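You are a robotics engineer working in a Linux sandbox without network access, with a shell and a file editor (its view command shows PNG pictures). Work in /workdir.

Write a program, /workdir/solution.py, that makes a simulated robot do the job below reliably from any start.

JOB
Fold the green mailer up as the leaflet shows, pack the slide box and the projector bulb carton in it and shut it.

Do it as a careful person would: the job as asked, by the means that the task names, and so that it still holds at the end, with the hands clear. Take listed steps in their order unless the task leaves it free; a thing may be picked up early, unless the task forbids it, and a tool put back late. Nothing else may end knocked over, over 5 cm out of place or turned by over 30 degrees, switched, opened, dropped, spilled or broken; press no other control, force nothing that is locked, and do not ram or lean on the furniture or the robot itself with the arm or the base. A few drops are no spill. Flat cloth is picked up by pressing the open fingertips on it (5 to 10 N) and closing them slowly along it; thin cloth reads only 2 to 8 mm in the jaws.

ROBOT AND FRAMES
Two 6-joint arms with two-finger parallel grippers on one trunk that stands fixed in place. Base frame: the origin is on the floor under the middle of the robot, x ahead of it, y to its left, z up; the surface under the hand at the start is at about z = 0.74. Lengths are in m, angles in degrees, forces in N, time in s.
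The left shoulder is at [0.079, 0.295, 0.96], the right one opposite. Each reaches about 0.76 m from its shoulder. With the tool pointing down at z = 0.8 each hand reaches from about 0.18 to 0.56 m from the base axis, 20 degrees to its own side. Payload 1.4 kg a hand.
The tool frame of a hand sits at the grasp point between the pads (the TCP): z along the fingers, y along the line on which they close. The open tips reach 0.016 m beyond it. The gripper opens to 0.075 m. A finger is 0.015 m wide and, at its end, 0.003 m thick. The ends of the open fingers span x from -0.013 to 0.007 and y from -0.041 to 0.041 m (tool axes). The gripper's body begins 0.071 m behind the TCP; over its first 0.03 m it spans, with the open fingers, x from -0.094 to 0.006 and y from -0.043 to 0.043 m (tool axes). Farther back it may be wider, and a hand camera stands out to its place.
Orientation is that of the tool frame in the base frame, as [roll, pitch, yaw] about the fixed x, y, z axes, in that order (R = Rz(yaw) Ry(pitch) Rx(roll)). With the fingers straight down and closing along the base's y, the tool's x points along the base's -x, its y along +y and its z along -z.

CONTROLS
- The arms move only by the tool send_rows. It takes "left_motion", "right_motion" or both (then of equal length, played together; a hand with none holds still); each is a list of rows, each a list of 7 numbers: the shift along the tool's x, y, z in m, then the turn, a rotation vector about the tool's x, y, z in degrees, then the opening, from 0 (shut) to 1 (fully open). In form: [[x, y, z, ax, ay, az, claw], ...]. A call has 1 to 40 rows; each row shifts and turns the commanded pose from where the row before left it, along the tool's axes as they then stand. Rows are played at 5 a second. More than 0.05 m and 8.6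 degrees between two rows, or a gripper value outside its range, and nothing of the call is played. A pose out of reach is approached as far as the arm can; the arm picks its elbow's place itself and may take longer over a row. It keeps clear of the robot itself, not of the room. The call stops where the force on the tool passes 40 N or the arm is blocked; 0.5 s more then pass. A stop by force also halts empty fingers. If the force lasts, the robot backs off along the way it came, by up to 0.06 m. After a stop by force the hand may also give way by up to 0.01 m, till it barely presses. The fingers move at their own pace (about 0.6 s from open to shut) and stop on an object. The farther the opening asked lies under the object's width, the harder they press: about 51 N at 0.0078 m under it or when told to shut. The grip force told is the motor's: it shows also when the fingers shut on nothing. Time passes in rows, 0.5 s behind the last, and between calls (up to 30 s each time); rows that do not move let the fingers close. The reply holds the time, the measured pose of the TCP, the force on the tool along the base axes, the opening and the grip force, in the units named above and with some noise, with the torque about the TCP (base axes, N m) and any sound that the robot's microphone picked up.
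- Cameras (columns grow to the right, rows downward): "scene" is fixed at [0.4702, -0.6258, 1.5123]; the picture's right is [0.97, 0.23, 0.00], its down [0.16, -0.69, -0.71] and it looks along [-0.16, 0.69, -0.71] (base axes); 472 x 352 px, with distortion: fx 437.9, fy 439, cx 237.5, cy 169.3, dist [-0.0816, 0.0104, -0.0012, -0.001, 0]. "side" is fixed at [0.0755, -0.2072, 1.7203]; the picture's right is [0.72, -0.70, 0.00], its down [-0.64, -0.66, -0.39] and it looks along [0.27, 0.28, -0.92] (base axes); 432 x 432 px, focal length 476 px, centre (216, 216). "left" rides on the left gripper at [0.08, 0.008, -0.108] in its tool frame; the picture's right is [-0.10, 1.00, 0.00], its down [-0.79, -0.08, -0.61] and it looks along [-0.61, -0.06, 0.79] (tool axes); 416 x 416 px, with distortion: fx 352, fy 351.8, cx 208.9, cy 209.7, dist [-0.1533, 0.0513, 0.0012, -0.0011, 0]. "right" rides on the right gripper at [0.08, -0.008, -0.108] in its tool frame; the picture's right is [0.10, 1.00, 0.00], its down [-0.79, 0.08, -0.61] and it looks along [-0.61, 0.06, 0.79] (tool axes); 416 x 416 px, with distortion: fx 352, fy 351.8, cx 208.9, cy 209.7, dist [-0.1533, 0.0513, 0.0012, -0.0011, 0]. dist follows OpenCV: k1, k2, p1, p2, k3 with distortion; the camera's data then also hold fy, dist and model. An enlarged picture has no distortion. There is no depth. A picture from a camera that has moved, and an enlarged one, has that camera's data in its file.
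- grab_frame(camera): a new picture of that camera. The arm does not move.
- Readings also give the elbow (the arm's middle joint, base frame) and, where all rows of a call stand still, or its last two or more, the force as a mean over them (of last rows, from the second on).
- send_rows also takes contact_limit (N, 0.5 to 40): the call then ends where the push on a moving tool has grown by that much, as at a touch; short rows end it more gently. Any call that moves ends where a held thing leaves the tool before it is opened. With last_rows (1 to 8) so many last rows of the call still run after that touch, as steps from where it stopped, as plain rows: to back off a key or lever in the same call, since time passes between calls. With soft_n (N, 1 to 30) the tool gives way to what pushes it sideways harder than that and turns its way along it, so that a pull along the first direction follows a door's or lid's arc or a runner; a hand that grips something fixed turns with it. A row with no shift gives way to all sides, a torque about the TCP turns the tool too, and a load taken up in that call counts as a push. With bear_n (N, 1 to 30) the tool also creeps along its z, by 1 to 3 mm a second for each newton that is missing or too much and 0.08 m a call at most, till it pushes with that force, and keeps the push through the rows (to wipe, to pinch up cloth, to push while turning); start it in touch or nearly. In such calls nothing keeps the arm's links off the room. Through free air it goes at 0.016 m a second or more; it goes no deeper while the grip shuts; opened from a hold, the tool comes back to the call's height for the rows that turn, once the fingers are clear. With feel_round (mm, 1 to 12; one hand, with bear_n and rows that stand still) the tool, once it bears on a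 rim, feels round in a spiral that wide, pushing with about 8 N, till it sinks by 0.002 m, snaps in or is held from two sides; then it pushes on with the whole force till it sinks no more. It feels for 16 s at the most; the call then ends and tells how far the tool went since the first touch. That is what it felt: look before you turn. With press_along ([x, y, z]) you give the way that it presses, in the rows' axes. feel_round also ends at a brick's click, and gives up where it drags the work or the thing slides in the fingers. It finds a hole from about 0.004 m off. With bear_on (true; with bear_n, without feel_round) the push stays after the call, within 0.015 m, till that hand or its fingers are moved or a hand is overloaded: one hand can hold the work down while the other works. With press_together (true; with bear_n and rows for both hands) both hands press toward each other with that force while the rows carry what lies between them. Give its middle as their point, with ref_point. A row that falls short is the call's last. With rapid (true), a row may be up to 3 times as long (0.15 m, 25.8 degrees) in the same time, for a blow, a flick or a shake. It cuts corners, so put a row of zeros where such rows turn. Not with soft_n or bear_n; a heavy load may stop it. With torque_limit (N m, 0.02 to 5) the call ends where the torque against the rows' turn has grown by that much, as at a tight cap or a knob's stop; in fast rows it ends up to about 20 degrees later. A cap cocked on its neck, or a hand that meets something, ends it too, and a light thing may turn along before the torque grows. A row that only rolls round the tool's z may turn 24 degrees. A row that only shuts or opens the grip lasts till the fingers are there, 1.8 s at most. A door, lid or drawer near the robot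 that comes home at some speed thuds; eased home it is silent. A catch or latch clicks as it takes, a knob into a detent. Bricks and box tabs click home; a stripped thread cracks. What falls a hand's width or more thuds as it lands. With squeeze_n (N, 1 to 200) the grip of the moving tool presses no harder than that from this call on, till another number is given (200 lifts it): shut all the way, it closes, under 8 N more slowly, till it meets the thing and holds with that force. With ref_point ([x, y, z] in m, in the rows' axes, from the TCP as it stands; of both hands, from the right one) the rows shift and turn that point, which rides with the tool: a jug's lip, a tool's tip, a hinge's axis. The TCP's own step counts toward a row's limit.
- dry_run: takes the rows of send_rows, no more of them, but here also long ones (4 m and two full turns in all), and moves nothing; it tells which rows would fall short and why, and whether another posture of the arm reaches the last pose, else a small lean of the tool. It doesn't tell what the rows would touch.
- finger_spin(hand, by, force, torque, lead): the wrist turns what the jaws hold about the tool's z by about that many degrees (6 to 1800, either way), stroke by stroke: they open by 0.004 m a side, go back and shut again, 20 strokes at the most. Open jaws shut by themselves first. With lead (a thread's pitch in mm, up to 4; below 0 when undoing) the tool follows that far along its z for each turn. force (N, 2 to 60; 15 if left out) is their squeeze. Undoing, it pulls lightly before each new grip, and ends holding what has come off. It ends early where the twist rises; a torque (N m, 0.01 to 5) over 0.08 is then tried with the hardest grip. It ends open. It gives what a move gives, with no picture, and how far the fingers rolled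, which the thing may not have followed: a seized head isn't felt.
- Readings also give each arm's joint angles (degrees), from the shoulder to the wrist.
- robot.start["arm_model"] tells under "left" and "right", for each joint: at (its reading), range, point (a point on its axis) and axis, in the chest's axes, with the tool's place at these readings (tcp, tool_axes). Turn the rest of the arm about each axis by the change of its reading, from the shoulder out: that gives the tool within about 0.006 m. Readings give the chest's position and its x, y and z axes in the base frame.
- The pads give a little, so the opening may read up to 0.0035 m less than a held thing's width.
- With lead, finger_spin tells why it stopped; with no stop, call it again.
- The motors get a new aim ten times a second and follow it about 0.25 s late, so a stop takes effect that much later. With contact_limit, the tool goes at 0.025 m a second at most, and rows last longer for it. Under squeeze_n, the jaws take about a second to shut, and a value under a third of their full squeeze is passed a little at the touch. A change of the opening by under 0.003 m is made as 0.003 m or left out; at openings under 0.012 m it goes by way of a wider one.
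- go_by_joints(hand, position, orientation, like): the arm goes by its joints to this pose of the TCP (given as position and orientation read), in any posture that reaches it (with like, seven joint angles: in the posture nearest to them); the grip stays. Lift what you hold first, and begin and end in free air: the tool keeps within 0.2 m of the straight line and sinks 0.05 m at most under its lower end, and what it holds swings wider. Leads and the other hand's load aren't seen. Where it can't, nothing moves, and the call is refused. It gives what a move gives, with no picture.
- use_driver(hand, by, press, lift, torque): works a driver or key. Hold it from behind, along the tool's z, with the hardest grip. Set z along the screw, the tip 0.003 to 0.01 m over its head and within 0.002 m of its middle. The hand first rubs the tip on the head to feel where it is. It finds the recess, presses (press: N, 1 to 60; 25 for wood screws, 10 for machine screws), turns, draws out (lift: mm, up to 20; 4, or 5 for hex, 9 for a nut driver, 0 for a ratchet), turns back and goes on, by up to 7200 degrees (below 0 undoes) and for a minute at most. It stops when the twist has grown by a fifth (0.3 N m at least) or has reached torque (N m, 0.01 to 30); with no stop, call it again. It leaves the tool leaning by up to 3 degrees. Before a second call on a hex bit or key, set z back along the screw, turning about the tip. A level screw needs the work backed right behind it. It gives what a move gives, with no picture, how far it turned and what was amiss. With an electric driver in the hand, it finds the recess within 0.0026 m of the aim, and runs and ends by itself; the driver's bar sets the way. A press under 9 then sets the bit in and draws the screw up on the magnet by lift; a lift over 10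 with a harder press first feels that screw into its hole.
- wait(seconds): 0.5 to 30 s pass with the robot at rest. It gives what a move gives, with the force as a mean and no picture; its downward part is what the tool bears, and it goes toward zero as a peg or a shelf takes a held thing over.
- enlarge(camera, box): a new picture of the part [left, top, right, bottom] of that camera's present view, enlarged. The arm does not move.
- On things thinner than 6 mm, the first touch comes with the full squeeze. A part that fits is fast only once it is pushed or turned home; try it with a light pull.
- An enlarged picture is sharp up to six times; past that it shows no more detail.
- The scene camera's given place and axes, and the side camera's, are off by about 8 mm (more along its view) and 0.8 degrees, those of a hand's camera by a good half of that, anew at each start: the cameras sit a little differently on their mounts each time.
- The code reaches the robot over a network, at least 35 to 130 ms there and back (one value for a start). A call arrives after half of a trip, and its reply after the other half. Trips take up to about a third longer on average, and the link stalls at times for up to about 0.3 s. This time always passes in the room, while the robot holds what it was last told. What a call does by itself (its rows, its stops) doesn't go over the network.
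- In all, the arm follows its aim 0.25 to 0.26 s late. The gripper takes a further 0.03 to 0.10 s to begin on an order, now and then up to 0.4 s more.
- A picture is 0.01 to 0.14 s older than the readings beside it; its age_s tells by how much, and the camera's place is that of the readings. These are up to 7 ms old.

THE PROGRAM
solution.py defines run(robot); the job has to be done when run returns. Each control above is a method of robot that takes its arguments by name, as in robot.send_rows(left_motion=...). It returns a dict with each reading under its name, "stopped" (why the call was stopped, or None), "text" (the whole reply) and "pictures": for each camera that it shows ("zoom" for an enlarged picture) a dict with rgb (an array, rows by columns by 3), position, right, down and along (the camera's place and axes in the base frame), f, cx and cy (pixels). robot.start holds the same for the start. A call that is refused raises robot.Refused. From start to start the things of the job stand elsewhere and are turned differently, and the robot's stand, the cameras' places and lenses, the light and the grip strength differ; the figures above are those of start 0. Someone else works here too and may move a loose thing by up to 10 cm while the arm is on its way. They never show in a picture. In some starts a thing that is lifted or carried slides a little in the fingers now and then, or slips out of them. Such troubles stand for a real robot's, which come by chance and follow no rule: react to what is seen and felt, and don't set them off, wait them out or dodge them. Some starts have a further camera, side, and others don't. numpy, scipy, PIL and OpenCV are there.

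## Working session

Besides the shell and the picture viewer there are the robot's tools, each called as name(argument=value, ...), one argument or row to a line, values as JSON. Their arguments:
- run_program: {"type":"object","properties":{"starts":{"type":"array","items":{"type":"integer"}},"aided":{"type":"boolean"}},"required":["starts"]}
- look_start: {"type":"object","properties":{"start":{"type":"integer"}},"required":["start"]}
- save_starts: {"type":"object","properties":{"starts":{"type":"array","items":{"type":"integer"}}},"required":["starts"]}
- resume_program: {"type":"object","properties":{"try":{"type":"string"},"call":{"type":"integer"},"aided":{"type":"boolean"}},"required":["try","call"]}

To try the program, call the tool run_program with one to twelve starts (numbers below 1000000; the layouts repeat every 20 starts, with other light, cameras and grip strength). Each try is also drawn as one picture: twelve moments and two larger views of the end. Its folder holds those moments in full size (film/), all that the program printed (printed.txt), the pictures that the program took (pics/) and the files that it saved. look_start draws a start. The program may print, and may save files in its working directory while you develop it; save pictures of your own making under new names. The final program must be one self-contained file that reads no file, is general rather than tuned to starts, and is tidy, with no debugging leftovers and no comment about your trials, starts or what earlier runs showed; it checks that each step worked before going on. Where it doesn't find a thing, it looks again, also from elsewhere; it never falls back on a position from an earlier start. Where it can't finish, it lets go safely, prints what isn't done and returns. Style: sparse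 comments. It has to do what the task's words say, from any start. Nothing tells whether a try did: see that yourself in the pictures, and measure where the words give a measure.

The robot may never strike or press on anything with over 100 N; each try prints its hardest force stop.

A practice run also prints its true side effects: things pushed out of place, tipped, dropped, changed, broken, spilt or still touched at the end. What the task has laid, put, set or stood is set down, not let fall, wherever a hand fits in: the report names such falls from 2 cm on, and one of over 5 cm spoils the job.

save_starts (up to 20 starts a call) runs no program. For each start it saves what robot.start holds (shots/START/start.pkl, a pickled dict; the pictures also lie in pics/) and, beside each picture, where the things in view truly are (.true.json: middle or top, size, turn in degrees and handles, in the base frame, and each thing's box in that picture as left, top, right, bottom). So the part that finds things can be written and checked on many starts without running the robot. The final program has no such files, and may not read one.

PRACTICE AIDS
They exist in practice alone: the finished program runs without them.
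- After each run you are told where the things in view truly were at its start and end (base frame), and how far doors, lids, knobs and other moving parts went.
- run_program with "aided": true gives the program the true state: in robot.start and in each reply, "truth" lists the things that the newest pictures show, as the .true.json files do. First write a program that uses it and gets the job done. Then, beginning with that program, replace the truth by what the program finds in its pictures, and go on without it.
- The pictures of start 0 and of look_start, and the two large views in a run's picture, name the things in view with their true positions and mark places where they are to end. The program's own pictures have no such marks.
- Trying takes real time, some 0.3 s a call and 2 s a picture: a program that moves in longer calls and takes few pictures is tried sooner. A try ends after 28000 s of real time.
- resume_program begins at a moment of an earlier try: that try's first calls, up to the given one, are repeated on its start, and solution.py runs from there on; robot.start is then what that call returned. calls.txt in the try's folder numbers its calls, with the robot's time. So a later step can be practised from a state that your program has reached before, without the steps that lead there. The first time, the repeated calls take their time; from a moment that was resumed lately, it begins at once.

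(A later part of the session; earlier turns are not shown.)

```bash
cd /workdir && sed -n 420,883p src/job.py | head -c 29000
```

```text
        def step(attempt):
            self.drag(station(0.305) if self.angle["back"] > 20 else self.home, 1.8)
            if lifted() < 0.008:
                self.watch("right")
                self.travel("left", self.point("left", (80, 94, 60), lean(0)).T, FULL, 0.8)
                self.pry("left", 80, 127, -Y, 25)
                self.see({"left back ear": (0, 50)})
            if lifted() > 0.006:
                self.lift_back()

        self.loose = ["back"]
        self.insist(step, {"back": 44}, 8)

    def over_back(self, attempt):
        """Pinches an ear, whose crease passes the turn on to the wall, and bends the wall as far over as it goes."""
        self.drag(station(0.32), 4.5)
        first, asked, ear = self.angle["back"], 146, max(self.angle["left back ear"], np.interp(self.angle["back"], (44, 56), (7, 2)))

        def grip(a, away=0, gap=None, down=0.0, ear=ear):
            T, flatter = (panel_poses(np.eye(4), {"back": a, "left back ear": e})["left back ear"] for e in (ear, min(ear, 8)))
            R = flatter[:3, :3] @ axes(rot(Z, -57) @ -Y, Z)
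            return self.point("left", 1000 * at(T, mm(85, 106, 0)) - away * R[:, 2], R, gap, (0, 0, -down))

        def bent(a, down, ear=0.0):
            return grip(a, down=down, ear=np.interp(a, (62, 90, 127, 160), (ear, 0, 0, -30)))

        self.move("right", self.point("right", (-10, 170, 70), lean(42, 0, X), 0.07))
        self.move("left", grip(first, 75, 0.028), grip(first, 35), grip(first), step=0.02)
        self.move("left", Goal(gap=0), rest=6, squeeze_n=50)
        log('pinched', 'left')
        self.frame, self.angle["back"] = station(0.34) @ pose(R=rot(Z, -2)), max(first, 62)
        self.move("left", grip(self.angle["back"], down=0.3), step=0.008, turn=3, rest=2)
        self.see()
        self.hold("right", -10, 155, lean(42, 0, X), 0.07)
        self.move("left", *[bent(a, np.interp(a, (55, 110), (2.5, 6)), ear) for a in np.linspace(self.angle["back"], asked, 15)], rest=2)
        self.angle["left back ear"] = 0
        for _ in range(3):
            log(f'over {asked:.0f}', 'left')
            self.see({"back": (100, 150)})
            if self.angle["back"] > 141:
                break
            asked += min(7, 145 - self.angle["back"])
            self.move("left", bent(asked, 7), turn=3, rest=2)
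        self.arms.wait(12)
        self.move("left", *[bent(a, np.interp(a, (90, 130), (0.5, 5))) for a in np.linspace(asked, 86, 10)])
        self.move("left", Goal(gap=0.028, push=0 * Z), rest=3, squeeze_n=200)
        self.move("left", grip(84, 60, ear=0), self.point("left", (30, 200, 120), aimed(40)))
        self.rise("right", 0.06)
        self.see({"back": (20, 100)})

    def back_wall(self):
        self.insist(self.over_back, {"back": 77}, 3)

    def pry_front(self, attempt):
        self.drag(WORK, 2 if attempt else 1)
        self.move("right", self.point("right", (-10, 170, 80), lean(40, 0, X)))
        self.pry("left", -116.3 + self.angle["front"] / 8, 66, X, 29)
        self.see({"front": (0, 50)})

    def over_front(self, attempt):
        """A fingertip bends the front wall as far over as it goes. It pushes near the holding hand, so as not to turn the mailer."""
        def finger(a):
            flank = np.radians(max(a, 76))
            p = behind(-1, a, 64.6, -70, 5) + 12 * np.array([np.cos(flank), 0, -np.sin(flank)])
            force = fold_force(-1, a, 55, 10, np.interp(a, (10, 50, 80), (1.5, 0.7, 0.3)))
            near = np.interp(self.frame[0, 3], (0.38, 0.405), (21, 29))
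            return self.point("left", np.maximum(p, (-200, -100, 4)), lean(35, np.interp(a, (50, 150), (near, 20)), X), 0, force)

        self.drag(WORK, 2.5)
        self.hold("right", -10, 150, lean(42, 0, X), 0.07)
        first, asked = self.angle["front"], 156 + 6 * attempt
        self.travel("left", pose(-0.012 * X) @ finger(first).T, 0, 0.83)
        self.against("left", [finger(a) for a in np.linspace(first, asked, 2 + int((asked - first) / 7))])
        log('fold', 'left')
        self.arms.wait(14)
        self.against("left", [slack(finger(a)) for a in np.linspace(asked, 65, 5)[1:]])
        self.see({"front": (20, 100)})
        self.rise("left", 0.06)

    def front_wall(self):
        self.insist(self.pry_front, {"front": 15}, 7)
        self.loose = ["back", "front"]
        self.insist(self.over_front, {"front": 77}, 3)

    def ear(self, side, wall):
        """Turns an ear in and presses it against its wall, so that it springs back to about square.
        Only the fingertip touches it, low down, as the wall would give otherwise."""
        end, name = (1 if wall == "back" else -1), f"left {wall} ear"
        tilts, yaws = ((-5, -5, 0, 19), (45, 55, 75, 75)) if wall == "back" else ((12, 12, 3, -10), (70,) * 4)

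        def finger(a, shift=(0, 0, 0)):
            T = panel_poses(np.eye(4), {wall: 78, name: a})[name]
            tilt, yaw = (np.interp(a, (0, 45, 100, 160), k) for k in (tilts, yaws))
            p = np.maximum(1000 * at(T, mm(end * 69, 112, -6)), (-99, 0, 15)) + shift
            force = np.interp(a, (-10, 10, 50, 80, 170), (0, 3, 3, 1.8, 1.8))
            return self.point(side, p, rot(X, -37) @ rot(Y, -tilt) @ rot(Z, yaw) @ lean(0), 0, force * T[:3, 2])

        self.move(side, finger(-25, (0, 75, 80)), finger(-25, (10 * end, 42, 28)))
        self.move(side, finger(-25, (10 * end, 0, 0)), finger(-20), step=0.015)
        self.against(side, [finger(a) for a in np.linspace(-10, 175, 21)])
        log('ear', side)
        self.arms.wait(2)
        self.against(side, [slack(finger(a)) for a in np.linspace(175, 70, 12)[1:]] + [slack(finger(65, (0, 65, 85)))])
        self.see({f"{side} {wall} ear": (0, 130), wall: (50, 90)})

    def ears(self):
        """The other hand stands in the box, where its fingers also keep the walls from passing upright."""
        def step(attempt):
            holder, R = other(side), lean(15, 0, X)
            if not self.holds(holder):
                self.drag(WORK, 2)
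                self.move(side, self.point(side, (-30, 210, 120), lean(30)))
                self.rise(holder, max(0, 0.84 - self.arms[holder].aim[2, 3]))
                self.move(holder, self.point(holder, (-5, 120, 100), R, 0.05), self.point(holder, (0, 45, 90), R))
                self.hold(holder, 0, 45, R, FULL)
                self.see()
            self.ear(side, wall)

        self.unload("right", 0.09)
        for side in SIDES[::-1]:
            for wall in ("back", "front"):
                self.insist(step, {f"{side} {wall} ear": 80}, 3)
            self.unload(other(side), 0.09)

    def pinch_front(self, side):
        """Takes the front wall between the pads and holds it upright."""
        def grip(a, up=0, gap=None, push=0, back=0):
            R = rot(Y, a - 90 - back) @ lean(24, 0, X)
            return self.point(side, behind(-1, a, 44, 48, 0) - up * R[:, 2], R, gap, (0, 0, -push))

        first = self.angle["front"]
        back = np.clip(first - 72, 0, 17)
        self.move(side, grip(first, 65, 0.04, back=back), grip(first, back=back), grip(first, back=back / 6))
        self.move(side, Goal(gap=0), rest=6, squeeze_n=30)
        log('pinched', side)
        self.move(side, grip(first, push=4), grip(89, push=8), turn=4)
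        self.angle["front"] = 89
        self.see()

    def prop_back(self, side):
        def finger(a, v=66, off=4, f=0):
            R = aimed(*(np.interp(a, (50, 57, 70, 85), k) for k in ((79, 78, 69, 66), (-10, -12, -12, -12))))
            return self.point(side, behind(1, a, 48, v, off), R, 0, (-f, 0, 0))

        clear, first = self.point(side, (0, 160, 90), lean(42, 24), 0), min(78, self.angle["back"] - 2)
        self.move(side, clear, finger(first, 150, 12), finger(first, 66, 10), step=0.02)
        self.move(side, finger(90, f=2), step=0.004, rest=4)
        self.move(side, finger(76, 66, 6), step=0.004)
        self.move(side, finger(76, 150, 12), clear, step=0.02)
        self.see({"back": (60, 92)})

    def raise_flap(self, side):
        """The holder tips the mailer, so that a finger gets under the side flap. It stands the flap up and bends it over the ears."""
        holder, (outer, top, inner) = other(side), side_creases(side)
        level, bear, sign = self.arms[holder].aim, self.arms[holder].push[2] * Z, 1 if side == "left" else -1
        bend = min(60, self.angle[top] + self.angle[inner])

        def arc(centre, a, r, force, out=42, near=24):
            c, s = np.cos(np.radians(a)), np.sin(np.radians(a))
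            return self.point(side, (-30, centre[0] + r * c, centre[1] + r * s), lean(out, near), 0, (0, -s * force, c * force))

        def lifting(a, r):
            return arc((83.3, 0), a, r, np.interp(a, (3, 25), (0, 1.1)), np.interp(a, (20, 70), (52, 42)), np.interp(a, (10, 50), (10, 24)))

        self.move(side, self.point(side, (-30, 238, 70), lean(52, 10), 0))
        tipped = about(at(self.frame, mm(0, -sign * 83.3, 0)), self.frame[:3, 0], 6.5 * sign) @ level
        self.arms.go({holder: Goal(tipped, push=-Z), side: lifting(2.5, 150)}, step=0.015, turn=2, rest=2)
        self.move(side, lifting(3, 123), step=0.01)
        self.arms.go({holder: Goal(level, push=bear), side: lifting(5, 121)}, step=0.008, turn=2)
        self.angle.update({c: max(5, self.angle[c]) for c in (outer, top, inner)})
        self.see({outer: (0, self.angle[outer] + 15)})
        self.against(side, [lifting(a + bend / 2, 118 * np.cos(np.radians(bend / 2))) for a in range(15, 90, 10)])
        self.against(side, [arc((83.3, 65), a, 51, 2) for a in np.linspace(90 + bend, 165, 6)])
        self.angle.update({outer: 90, top: 72, inner: max(12, self.angle[inner])})
        self.see({outer: (0, 100), top: (0, 100)})
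        if self.angle[outer] < 75 or self.angle[top] < 45:
            raise Trouble(f"the {side} flap has not come up")

    def sweep_in(self, side):
        """The other hand takes the flap over and sweeps the inner wall down, with the first one behind the outer wall."""
        sweeper = other(side)
        self.move(sweeper, Goal(gap=0.03, push=0 * Z), rest=2, squeeze_n=200)
        self.rise(sweeper, 0.075)
        self.move(sweeper, self.point(sweeper, (-20, 10, 120), lean(20, 23), 0), self.point(sweeper, (-3, -27, 105), lean(20, 23)))
        self.move(sweeper, self.point(sweeper, (-3, -25, 68), lean(20, 23), 0, (0, 0, -2)), step=0.01)
        R = lean(42, 24)
        self.move(side, self.point(side, (-30, 55, 100), R), self.point(side, (-10, 108, 85), R), self.point(side, (-10, 96, 45), R), step=0.02)
        self.see({side + " top": (40, 110)})
        for v, z, out, push, back in ((-26, 40, 25, (0, -2), 0), (-45, 18, 30, (-1, -1), 1), (-64, 11, 38, (-3, -1), 3)):
            self.arms.go({sweeper: self.point(sweeper, (-10, v, z), lean(out, 23), 0, (0, *push)), side: self.point(side, (-10, 88, 40), R, 0, (0, -back, 0))}, step=0.012)
            log('in', sweeper)

    def clamp(self, side):
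        """The two hands squeeze the walls onto the ears. The one inside then draws its wall down and plants itself on the base."""
        sweeper, R = other(side), lean(42, 24)
        for z, push, back in ((11, (-6, 0), 6), (11, (-10, 0), 10), (11, (-12, 0), 12), (5, (-8, -6), 8), (5, (-4, -10), 2)):
            self.arms.go({sweeper: self.point(sweeper, (-10, -72, z), lean(40, 24), 0, (0, *push)), side: self.point(side, (-10, 88, 22), R, 0, (0, -back, 0))}, step=0.012, rest=2)
            log('in', sweeper)
        self.move(side, Goal(push=0 * Z), self.point(side, (-10, 115, 70), R))
        self.angle.update({side + " top": 81, side + " inner": 95})
        self.see()

    def presser(self, side, z, out=10, push=(0, 0), v=78):
        return self.point(side, (-12, v, z), lean(out, 24), 0.004, (0, *push))

    def seat(self, side):
        """Presses on the top strip while the other hand keeps the tab over its slot."""
        sweeper, clicks = other(side), self.arms.clicks
        self.move(side, self.presser(side, 110, 20, v=130), self.presser(side, 85))
        self.move(side, self.presser(side, 71), self.presser(side, 69, 10, (0, -6)), step=0.005, rest=2)
        for f, b, z, d in ((6, 4, 5, 4), (10, 5, 10, 0), (14, 5, 12, 0), (18, 5, 12, 0), (18, 1, 12, 0)):
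            self.arms.go({sweeper: self.point(sweeper, (-8, -73, z), lean(40, 23), 0, (0, -b, -d)), side: self.presser(side, 69, 10, (-0.5 * b, -f))}, rest=4)
            log(f'seat {f} {self.arms.clicks}', side)
            if self.arms.clicks > clicks:
                break
        self.arms.go({sweeper: self.point(sweeper, (-10, -72, 5), lean(40, 24), 0, (0, -2, -10)), side: self.presser(side, 69, 10, (0, -6))})
        self.move(side, self.presser(side, 70), self.presser(side, 90), self.presser(side, 110, 20, v=130))
        self.see()

    def latch(self, side, clicks):
        """Works the inner wall home till its tab is heard to click, and presses the wall's top down."""
        sweeper = other(side)
        for _ in range(3):
            self.clamp(side)
            if self.arms.clicks == clicks:
                if self.angle["back"] < 87:
                    self.prop_back(side)
                self.seat(side)
            if self.arms.clicks > clicks:
                break
            self.move(side, self.point(side, (-10, 110, 70), lean(42, 24), 0), self.point(side, (-10, 90, 22), lean(42, 24)), step=0.015)
        else:
            raise Trouble(f"the {side} tab does not click into its slot")
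        self.move(sweeper, self.point(sweeper, (-10, -72, 5), lean(40, 24), 0, (0, 0, -6)), self.point(sweeper, (-10, -62, 16), lean(40, 23)))
        self.move(sweeper, self.point(sweeper, (-10, -10, 80), lean(35, 23)), self.point(sweeper, (-10, 50, 110), lean(25, 23)), self.point(sweeper, (-20, 150, 120), lean(25, 20)))
        self.see()
        self.move(side, self.presser(side, 110, 20, v=110), self.presser(side, 85, 0))
        self.move(side, self.presser(side, 70, 0), self.presser(side, 67, 0, (0, -15)), step=0.005, rest=3)
        self.rise(side, 0.05)
        self.move(side, self.point(side, (-20, 150, 120), lean(25, 20)))
        self.angle.update({f"{side} front ear": 90, f"{side} back ear": 90, **dict(zip(side_creases(side), (90, 86, 93)))})
        self.see({side + " outer": (40, 92)})

    def side_wall(self, side):
        def step(attempt):
            clicks = self.arms.clicks
            self.pinch_front(other(side))
            if not self.lies(WORK, 3.5):
                self.carry(other(side), WORK)
            if self.angle["back"] < 78:
                self.prop_back(side)
            self.raise_flap(side)
            self.sweep_in(side)
            self.latch(side, clicks)

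        self.insist(step, dict(zip(side_creases(side), (80, 60, 60))), 3)

    def left_wall(self):
        self.side_wall("left")

    def right_wall(self):
        self.side_wall("right")
        self.angle.update(front=89.5, back=90)
        self.loose = []

    def in_box(self, name, floor):
        """Whether the item is seen lying in the box, if need be from above."""
        place = self.frame @ pose(mm(4, 0, 0) + floor * Z, rot(Z, 90))
        found = self.spot_item(name, place)
        for side in SIDES:
            if not found:
                beside, above = (self.point(side, (-40, v, 135), lean(0, 0, X), FULL) for v in (215, 90))
                self.move(side, beside, above, rest=2)
                found = self.spot_item(name, place)
                self.move(side, beside)
        return found

    def lay_in(self, name, floor):
        """Sets an item down in the box, with the hand tipped back a little to stay off the lid."""
        def spot(yaw, u=7, v=0, z=0):
            return self.frame @ pose(mm(u, v, z + 3) + floor * Z, rot(Y, -5) @ rot(Z, yaw))

        def plan(T):
            side = "left" if T[1, 3] > self.frame[1, 3] else "right"
            self.make_way(other(side))
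            for G in grasps(True) + grasps():
                for yaw in (90, -90):
                    if self.reaches(side, T @ G, spot(yaw) @ G):
                        return side, G, yaw
            raise Trouble(f"the {name} is out of reach")

        def through(*places, step):
            self.move(side, *[Goal(spot(yaw, *p) @ G) for p in places], step=step)

        side, G, yaw = self.pick(name, plan)
        sign, over, low = (1 if side == "left" else -1), 80 - 1000 * floor, 22 - 1000 * floor
        self.travel(side, pose(spot(yaw, -45, sign * 245, low)[:3, 3], self.item[name][:3, :3]) @ G, height=0.772)
        through((-45, sign * 235, low), step=0.025)
        self.see()
        through((-35, sign * 190, low + 5), (-30, sign * 160, over), (-30, sign * 30, over), (-12, 0, over), (-10, 0, over - 25), step=0.025)
        through((5, 0, 10), step=0.012)
        self.put(side, spot(yaw) @ G)
        through((5, 0, 15), step=0.005)
        through((-10, 0, over - 20), (-25, 0, over + 10), (-30, sign * 200, over + 20), step=0.02)
        self.see()

    def stow(self, name, floor):
        for attempt in range(5):
            with self.attempt():
                if not self.lies(WORK, 3):
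                    self.shift(SIDES[attempt % 2], WORK)
                if attempt and self.in_box(name, floor):
                    return
                if attempt:
                    self.find(name)
                if Ground([rectangle(self.frame, mm(-55, -85), mm(55, 85))]).around(footprint(name, self.item[name])) == 0:
                    break
                self.lay_in(name, floor)
        raise Trouble(f"the {name} does not lie in the box")

    def pack(self):
        self.stow("slide box", HALF)
        self.stow("bulb carton", HALF + SIZE["slide box"][2])

    def carry(self, side, target):
        """Slides the box, held by its front wall, to the target."""
        a = self.arms[side]
        self.move(side, Goal(push=1 * unit(target[:3, 3] - self.frame[:3, 3]) - Z), Goal(target @ inv(self.frame) @ a.true()), step=0.012, turn=3, rest=2)
        self.press(side, 6)
        self.frame = target
        self.see()

    def let_go(self, side, back=0.07, tilt=12):
        if self.holds(side):
            a = self.arms[side]
            self.move(side, Goal(gap=0.02, push=0 * Z), rest=2, squeeze_n=200)
            T = about(at(a.aim, TIP), self.frame[:3, 1], -tilt) @ a.aim
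            self.move(side, Goal(T), Goal(T @ pose(-back * Z)))

    def shift(self, side, target):
        """Brings the box to the target, and lets go of it."""
        for attempt in range(4):
            if self.lies(target, 1 + attempt / 2):
                return self.let_go(side)
            with self.attempt():
                if not self.holds(side):
                    self.make_way(other(side))
                    self.pinch_front(side)
                self.carry(side, target)
        raise Trouble("the box does not slide into place")

    def pinch_lid(self, side):
        R = aimed(55, -2, -87)
        self.move(side, self.point(side, (-10, 190, 170), aimed(40, 10, -45), 0.03), *[self.point(side, (53, 48, 125) - d * R[:, 2], R) for d in (100, 0)])
        self.move(side, Goal(gap=0), rest=6, squeeze_n=50)
        self.press(side, 5)
        self.see()

    def overfold(self, side, name, spot, table, asked, force, give=0.0):
        """Bends a flap of the lid far over with a fingertip at that spot of the blank, so that it springs back to about square.
        The lid may give by so many degrees meanwhile."""
        def finger(a, shift=(0, 0, 0), give=0.0):
            T = panel_poses(np.eye(4), {"back": 89.5, "lid": np.interp(a, (0, 25, 70, 110), (0, give, give, 0)), name: a})[name]
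            R = aimed(*(np.interp(a, (0, 30, 90, 120, 150, 170), k) for k in table))
            return self.point(side, 1000 * at(T, mm(*spot, -5)) + shift, R, 0, np.interp(a, (-10, 10), (0, force)) * T[:3, 2])

        self.move(side, finger(-15, (-50, 150, 30)), finger(-15, (0, 100, 20)), finger(-15))
        for part in np.array_split(np.linspace(-10, asked, asked // 9), 4):
            self.against(side, [finger(a, give=give) for a in part])
            log(f'over {part[-1]:.0f}', side)
        self.arms.wait(2)
        self.against(side, [slack(finger(a)) for a in np.linspace(asked, 0.4 * asked, 11)[1:]] + [slack(finger(0.37 * asked, (-10, 110, 30)))])
        self.see({name.replace("left", side): (0, 130)})

    def tuck(self, attempt):
        if not self.holds("right"):
            self.shift("right", station(0.375))
            self.pinch_lid("right")
        self.overfold("left", "tuck", (216.5 + 46, 5), TUCK_POSTURES, 102 + 4 * attempt, 4.4)

    def left_wing(self, attempt):
        if not self.holds("right"):
            self.pinch_lid("right")
        self.overfold("left", "left wing", (116.7 + 40, 72 + 40), WING_POSTURES, 175, 2.8)

    def right_wing(self, attempt):
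        if not self.holds("left"):
            self.pinch_front("left")
        self.overfold("right", "left wing", (116.7 + 40, 72 + 40), WING_POSTURES, 175, 2.8, 14 if self.angle["right wing"] < 20 else 5)

    def lid_flaps(self):
        self.insist(self.tuck, {"tuck": 45})
        self.insist(self.left_wing, {"left wing": 88})
        self.let_go("right", 0.1, 0)
        self.insist(self.right_wing, {"right wing": 88}, 5)
        self.shift("left", station(0.36))

    def lay_lid(self):
        """One fingertip lies on the tuck and bends it in, the other on the lid. They lay it over till the tuck is behind the front wall.
        Returns the spot where the one on the lid has got to."""
        def fork(lid, short=0.0, off=0.0, up=0.0):
            bend, b, inward, down, tilt = (np.interp(lid, FORK[0], k) for k in FORK[1:])
            P = panel_poses(np.eye(4), {"back": 89.5, "lid": lid, "tuck": bend - short})
            q = 1000 * at(P["tuck"], mm(216.5 + b + short / 10, 8, -1.5))
            R, normal = rot(Y, tilt) @ lean(np.interp(lid, (15, 60), (28, 12)), 0, X), P["lid"][:3, 2]
            gap = (off + 1.5 + (q - 1000 * at(P["lid"], mm(216.5, 0, 0))) @ normal) / -(R[:, 1] @ normal) / 1000
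            return self.point("left", q + up * Z, R, gap, max(0, 1 - short / 40) * np.array([inward, 0, -down]), pad(-gap))

        first, R = min(self.angle["lid"], 50), lean(28, 0, X)
        self.move("left", self.point("left", (-80, 70, 170), R), self.point("left", (-60, 40, 222), R), fork(first, 42, 8, 38), fork(first, 42, 8, 10))
        self.move("left", fork(first, 22, 8), fork(first, 2, 6), fork(first), step=0.005)
        self.angle["tuck"] = 102
        self.see({"lid": (first, first + 20)})
        for part in ((8, 15), (22, 30), (38, 45), (52,), (59,), (67,)):
            self.move("left", *[fork(max(first, a)) for a in part], step=0.006, rest=1)
            log(f'lid {part[-1]}', "left")
        self.angle["tuck"] = 106
        self.see({"lid": (40, 92)})
        return at(inv(lid_pose(self.angle["lid"])), self.where("left", pad(self.arms["left"].opening)) / 1000)[:2]

    def shut(self, attempt):
        """Lays the lid over and presses it home with one fingertip."""
        def thumb(a, force, gap=FULL, up=0):
            return self.point("left", 1000 * at(lid_pose(a), (*spot, -HALF)) + up * Z, lean(12, 0, X), gap, -force * Z, pad(gap))

        self.watch("right")
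        if self.angle["lid"] < 64:
            spot = self.lay_lid()
            self.move("left", thumb(self.angle["lid"], 6, self.arms["left"].opening), thumb(self.angle["lid"] + 2, 6), step=0.006, turn=4, rest=2)
        else:
            spot = mm(171, 8)
            self.travel("left", thumb(self.angle["lid"], 0, up=15).T, FULL, 0.88)
        self.angle["tuck"] = 90
        self.see({"lid": (40, 92)})
        self.move("left", thumb(84, 6), thumb(91, 10), step=0.006, rest=2)
        log('lid', "left")
        self.move("left", thumb(90, 0), step=0.001)
        self.rise("left", 0.06)
        self.watch("left")
        self.arms.wait(3)
        self.see({"lid": (20, 92)})

    def close(self):
        self.insist(self.shut, {"lid": 86}, 3)
        self.retire(*SIDES)


STEPS = (("find the blank", Job.survey), ("make room", Job.square), ("lift the back wall", Job.raise_back), ("fold the back wall", Job.back_wall),
         ("fold the front wall", Job.front_wall), ("turn the ears in", Job.ears), ("roll the left wall", Job.left_wall),
         ("roll the right wall", Job.right_wall), ("pack the slide box and the bulb carton", Job.pack),
         ("fold the tuck and the wings", Job.lid_flaps), ("shut the lid", Job.close))


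def run(robot):
    job = Job(robot)
    for k, (what, step) in enumerate(STEPS):
        try:
            step(job)
        except Exception as trouble:
            print(f"Stopped, as {trouble}. Not done: {'; '.join(left for left, _ in STEPS[k:])}.")
            with suppress(Exception):
                job.withdraw()
            return
        print(f"Done: {what}.")
```

```bash
cd /workdir && cat src/devkit.py src/room.py src/tools.py src/model.py; cat lg.sh st.sh b.sh
```

```text
import pickle, glob, os, builtins


def print(*a, **k):
    with open('log.txt', 'a') as f:
        builtins.print(*a, **k, file=f)


class Counted:
    def __init__(self, robot, n=0):
        self.robot, self.n, self.start, self.Refused, self.time = robot, n, robot.start, robot.Refused, robot.start['time']
        self.truth = {t['name']: t for t in robot.start.get('truth', [])}

    def __getattr__(self, name):
        def call(**k):
            self.n += 1
            r = getattr(self.robot, name)(**k)
            self.time = r.get('time', self.time)
            if name in ('grab_frame', 'enlarge'):
                self.truth.update({t['name']: t for t in r.get('truth', [])})
            else:
                self.truth = {}
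            return r
        return call


_init = View.__init__
def _keep(self, *a):
    _init(self, *a)
    self.args = a
View.__init__ = _keep


def nick(n):
    return "".join(w[0].upper() if w in ("left", "right") else w[:2] for w in n.split())


def f3(v, k=1000):
    return "[" + " ".join(f"{x*k:.0f}" for x in v) + "]"


def true_frame():
    t = RB.truth.get("green mailer")
    return t and pose([*t["centre"][:2], 0.7415], rot(Z, (t["yaw"] + 180) % 180 - 90))


def true_angles():
    return {t["name"][13:].replace(" wall top", " top").replace(" wall", "").replace("lid wing", "wing").replace(" flap", "").replace("lid tuck", "tuck"): t["now"]
            for t in RB.truth.values() if "now" in t and t["name"].startswith("green mailer ")}


def true_item(name):
    return next((pose([*t["centre"][:2], t["centre"][2] - .0095], rot(Z, t["yaw"])) for n, t in RB.truth.items() if n.endswith(name) and 'goal' not in n), None)


def gauge():
    return JOB.__dict__.get('gauge', np.eye(4))


def log(tag, s=None):
    if s is None:
        return print(tag)
    a, Mi = JOB.arms[s], inv(JOB.frame)
    print(tag, s[0], f3(at(Mi @ a.aim, TIP)), 'e', f3(at(Mi @ a.true(), TIP) - at(Mi @ a.aim, TIP)), f'g{a.opening*1000:.1f}', f3(a.force, 1) if np.linalg.norm(a.force) > 22 else '')


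def log_shot(s, on=True):
    if on:
        v = JOB.eyes.grab(s)
        cv2.imwrite(f'shot_{RB.n:03d}.png', np.uint8(v.rgb[:, :, ::-1].clip(0, 255)))


def log_lean(n):
    if n > 7:
        print(f'~{n}', end=' ')


def log_see(views, frame, B, doubt, share):
    import sys
    F, A, before = true_frame(), true_angles(), (JOB.frame, JOB.angle)
    last = JOB.__dict__.setdefault('shown', dict.fromkeys(CREASES, 0.0))
    s = ' '.join(f"{nick(c)}={B[c]:.0f}" + (f"/{A[c]:.0f}" if c in A and abs(A[c] - B[c]) > 2.5 else '' if c in A else '?')
                 for c in CREASES if c in doubt or abs(A.get(c, B[c]) - last[c]) > 2.5 or abs(A.get(c, B[c]) - B[c]) > 12)
    last.update({c: A.get(c, B[c]) for c in CREASES if c in doubt or abs(A.get(c, B[c]) - last[c]) > 2.5})
    e = '' if F is None else misfit(gauge() @ F, frame)[[0, 1, 5]] * (1000, 1000, 1)
    f = sys._getframe(2)
    print(f' @{RB.n} {f.f_code.co_name}', f3(frame[:2, 3]), f'{swing(X, frame[:3, 0], Z):.0f}', ('E' + f3(e, 1)) if len(e) and np.abs(e).max() > 3.5 else '', f's{share:.1f}' if share < .55 else '', s)
    pickle.dump(([v.args for v in views], before, doubt, frame, B, RB.truth, gauge()), open(f'see_{RB.n:03d}.pkl', 'wb'))


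def log_item(views, name, near, T, score):
    G = true_item(name)
    e = None if G is None or T is None else misfit(gauge() @ G, T)
    print(f' @{RB.n} item', name[:5], f'{score:.2f}', None if T is None else f3(T[:3, 3]), '' if e is None else f3([*e[:3] * 1000, (e[5] + 90) % 180 - 90], 1))
    pickle.dump(([v.args for v in views], name, near, T, RB.truth, gauge()), open(f'item_{RB.n:03d}_{name[:2]}.pkl', 'wb'))


def log_survey(views, chi):
    F = true_frame()
    if F is not None:
        JOB.gauge = JOB.frame @ inv(F)
    print('survey', [sum(v.name == s for v in views) for s in SIDES], len(views), f'chi {np.median(chi):.2f} {chi.max():.2f}', '' if F is None else f3(misfit(F, JOB.frame)[[0, 1, 5]] * (1000, 1000, 1), 1),
          *[f3(JOB.arms[s].offset, 1) for s in SIDES])


def peek(p=(0, 0, 40), h=.2):
    for n in JOB.eyes.fixed:
        JOB.eyes.zoom(n, at(JOB.frame, mm(*p) + h * np.array(box((-1, 1), (-1, 1), (0,)))))


def save(name):
    arms = JOB.arms
    arms.wait(0.5)
    pickle.dump((RB.n, RB.time, name, {k: v for k, v in JOB.eyes.__dict__.items() if k not in ('robot', 'arms')}, {k: v for k, v in JOB.__dict__.items() if k not in ('arms', 'robot', 'eyes')},
                 {s: {k: v for k, v in arms[s].__dict__.items() if k != 'kin'} for s in SIDES}, MODEL), open(f'cp_{name}.pkl', 'wb'))
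    print(f'== {name} {RB.n} t={RB.time:.0f}')


def begin(robot, cls):
    """Returns the name of the last stage that is done."""
    global RB, JOB, MODEL
    done = None
    if robot.start['time'] > 0:
        cks = [pickle.load(open(f, 'rb')) for f in sorted(glob.glob('/workdir/runs/*/cp_*.pkl'), reverse=True)[:900]]
        best = min(cks, key=lambda ck: abs(ck[1] - robot.start['time']) / 10 + 300 * sum(np.abs(ck[5][s]['read'][:3, 3] - robot.start[s + '_position']).max() for s in SIDES))
        print('resuming', best[2], best[0], round(best[1] - robot.start['time'], 2))
        n, _, done, eyes, job, arms, MODEL = best
        robot.start['arm_model'], robot.start['pictures'] = MODEL, eyes['lens']
        RB = Counted(robot, n)
        JOB = cls(RB)
        JOB.__dict__.update(job)
        JOB.eyes.__dict__.update(eyes)
        for s in SIDES:
            JOB.arms[s].__dict__.update(arms[s])
    else:
        RB, MODEL = Counted(robot), robot.start['arm_model']
        JOB = cls(RB)
    return done


def run(robot):
    done = begin(robot, Job)
    stages = [s.__name__ for _, s in STEPS]
    stages = stages[stages.index(done) + 1:] if done else stages
    try:
        for name in stages[:stages.index(LAST) + 1] if LAST in stages else stages:
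            getattr(JOB, name)()
            save(name)
    except Trouble as e:
        print("TROUBLE", e)
        peek()
        JOB.withdraw()




TABLE = 0.74
SIZE = {"slide box": mm(100, 54, 19), "bulb carton": mm(85, 40, 19)}
LABEL = {"slide box": mm(87, 41), "bulb carton": mm(76, 31)}
LENGTH = 0.2746
PARK = {"left": pose([0.47, 0.3, TABLE]), "right": pose([0.455, -0.272, TABLE])}


def station(x):
    return pose([x, 0, TABLE + HALF])


def rectangle(T, low, high):
    return at(T, [(low[0], low[1], 0), (high[0], low[1], 0), (high[0], high[1], 0), (low[0], high[1], 0)])


def footprint(name, T, fingers=0.0):
    half = SIZE[name] / 2 + fingers * Y
    return rectangle(T, -half, half)


def sweep(A, B):
    """The ground that the flat mailer covers on its way from A to B."""
    return [at(blend(A, B, s), np.pad(p[3], ((0, 0), (0, 1)))) for s in np.linspace(0, 1, 12) for p in PANELS.values()]


ELBOW_ROOM = [rectangle(station(0), mm(150, -232), mm(575, 245)), rectangle(station(0), mm(270, -340), mm(392, 340))]
TABLE_HALVES = [np.mgrid[0.25:0.7:5j, -0.05:0.5:5j, TABLE:TABLE:1j].reshape(3, -1).T * (1, s, 1) for s in (1, -1)]


class Ground:
    """How far places on the table are from a set of outlines."""

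    CELL, CORNER = 0.004, np.array([0, -0.7])

    def __init__(self, outlines):
        free = np.ones((350, 250), np.uint8)
        for outline in outlines:
            cv2.fillPoly(free, [self.cells(outline)], 0)
        self.room = self.CELL * cv2.distanceTransform(free, cv2.DIST_L2, 5)

    def cells(self, points):
        return np.clip((points[:, :2] - self.CORNER) / self.CELL + 0.5, 0, (249, 349)).astype(np.int32)

    def around(self, outline):
        edge = np.linspace(outline, np.roll(outline, 1, 0), 12).reshape(-1, 3)
        return self.room[tuple(self.cells(edge).T[::-1])].min()


def grasps(steep=False):
    """Tool poses in an item's frame, the best first. The last ones take a far item by its near end."""
    leans = [(pitch, 0, 0) for pitch in ((0, 12) if steep else (12, 0, 25, -15, 35, -30))]
    leans += [] if steep else [(pitch, roll, 0) for pitch in (12, 30, -30) for roll in (10, -10)] + [(pitch, roll, 22) for pitch in (35, 44) for roll in (0, 10, -10)]
    return [pose(R=rot(Z, yaw)) @ placed((-end, 0, 9 + abs(pitch) / 10), rot(Y, -pitch) @ rot(X, roll) @ lean(0)) for pitch, roll, end in leans for yaw in (0, 180)]


def spots(side):
    """Places to put an item down on that side, the best first."""
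    best = PARK[side]
    grid = [pose([x, y, TABLE], rot(Z, yaw)) for x in np.arange(0.325, 0.5, 0.015) for y in np.arange(-0.28, 0.3, 0.0125) for yaw in (0, 90)
            if (x < 0.48 or yaw) and y * best[1, 3] > 0]
    return [best] + sorted(grid, key=lambda T: np.linalg.norm(T[:3, 3] - best[:3, 3]))




MIRROR = np.diag([1.0, -1, 1, 1])


def other(side):
    return SIDES[1 - SIDES.index(side)]


def lean(out, near=0.0, closing=Y):
    """A left hand's orientation: from upright its wrist leans to the left by out and toward the robot by near."""
    return axes(-(rot(X, -out) @ rot(Y, -near) @ Z), closing)


def placed(p, R, tip=TIP):
    """The tool pose that has its point tip at p, which is in mm."""
    return pose(mm(*p) - R @ tip, R)


def sided(side, T):
    return T if side == "left" else MIRROR @ T @ MIRROR


def aimed(tilt, bearing=0.0, roll=0.0):
    """A left hand's orientation: the wrist is tilted from upright toward the left, and from there by bearing toward the robot.
    With no roll the fingers close in the plane of the tilt; a roll of 90 has the camera under the hand."""
    return rot(Z, bearing) @ rot(X, -tilt) @ rot(Z, -roll) @ np.diag([-1.0, 1, -1])


def mm(*v):
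    return np.array(v, float) / 1000


HALF = 0.0015


def blank():
    """The mailer's panels as name: (parent, hinge point, hinge axis, outline). Its x points to the lid, its y to the left."""
    def both(*half):
        return mm(*half, *[(u, -v) for u, v in half[::-1]])

    panels = {
        "base": (None, None, None, both((-51.7, 83.3), (51.7, 83.3))),
        "front": ("base", mm(-51.7, 0, 0), Y, both((-106.3, 0.1), (-109.2, 7.1), (-116.3, 10), (-116.3, 80), (-51.7, 80))),
        "back": ("base", mm(51.7, 0, 0), -Y, both((51.7, 80), (116.7, 80))),
        "lid": ("back", mm(116.7, 0, 0), -Y, both((116.7, 72), (216.5, 72))),
        "tuck": ("lid", mm(216.5, 0, 0), -Y, both((216.5, 67.5), (254.6, 67.5), (264.6, 64.8), (271.9, 57.5), (274.6, 47.5))),
    }
    ear = [(54.8, 80), (54.8, 123.6), (58.5, 127.2), (98.7, 127.2), (113, 101.7), (113.5, 80)]
    wing = [(119.5, 72), (122, 84.3), (126.8, 96.5), (134, 106.6), (145.4, 116.7), (161.6, 128), (190, 128), (208.5, 72)]
    for side, s in (("left", 1), ("right", -1)):
        for name, parent, hinge, outline in (
                ("front ear", "front", 80, [(-u, v) for u, v in ear]),
                ("back ear", "back", 80, ear),
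                ("wing", "lid", 72, wing),
                ("outer", "base", 83.3, [(-53, 83.3), (-53, 148.3), (53, 148.3), (53, 83.3)]),
                ("top", side + " outer", 148.3, [(-48.8, 148.3), (-48.7, 155.3), (48.7, 155.3), (48.8, 148.3)]),
                ("inner", side + " top", 155.3, [(-48.7, 155.3), (-46, 218.3), (46, 218.3), (48.7, 155.3)])):
            panels[side + " " + name] = (parent, mm(0, s * hinge, 0), s * X, mm(*outline) * [1, s])
    return panels


PANELS = blank()
CREASES = list(PANELS)[1:]


def panel_poses(frame, angle):
    out = {"base": frame}
    for name in CREASES:
        parent, point, axis, _ = PANELS[name]
        out[name] = out[parent] @ about(point, axis, angle[name]) if angle.get(name) else out[parent]
    return out
#!/bin/bash
# lg.sh run from_stage [to_stage] : part of each log
for d in runs/$1_start*; do echo "#### ${d##*_}"; awk -v a="$2" -v b="$3" 'BEGIN{p=(a=="")} p{print} $1=="=="&&$2==a{p=1} $1=="=="&&$2==b{exit}' $d/log.txt | cut -c1-170; done
#!/bin/bash
# st.sh run n : how each ended
for d in runs/$1_start*; do echo "#### ${d##*_} $(grep '==' $d/log.txt | tail -1) $(grep -i error $d/printed.txt | tail -1 | cut -c1-150)"; grep -v '^==\|^end' $d/log.txt | tail -${2:-1} | cut -c1-200; done
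#!/bin/bash
# b.sh [last stage]
cat src/base.py src/model.py src/arms.py src/tools.py src/room.py src/sight.py src/eyes.py src/job.py src/devkit.py exp.py > solution.py
echo "LAST = '$1'" >> solution.py
python3 -m pyflakes solution.py 2>/dev/null | head; python3 -c "import ast;ast.parse(open('solution.py').read())"
```

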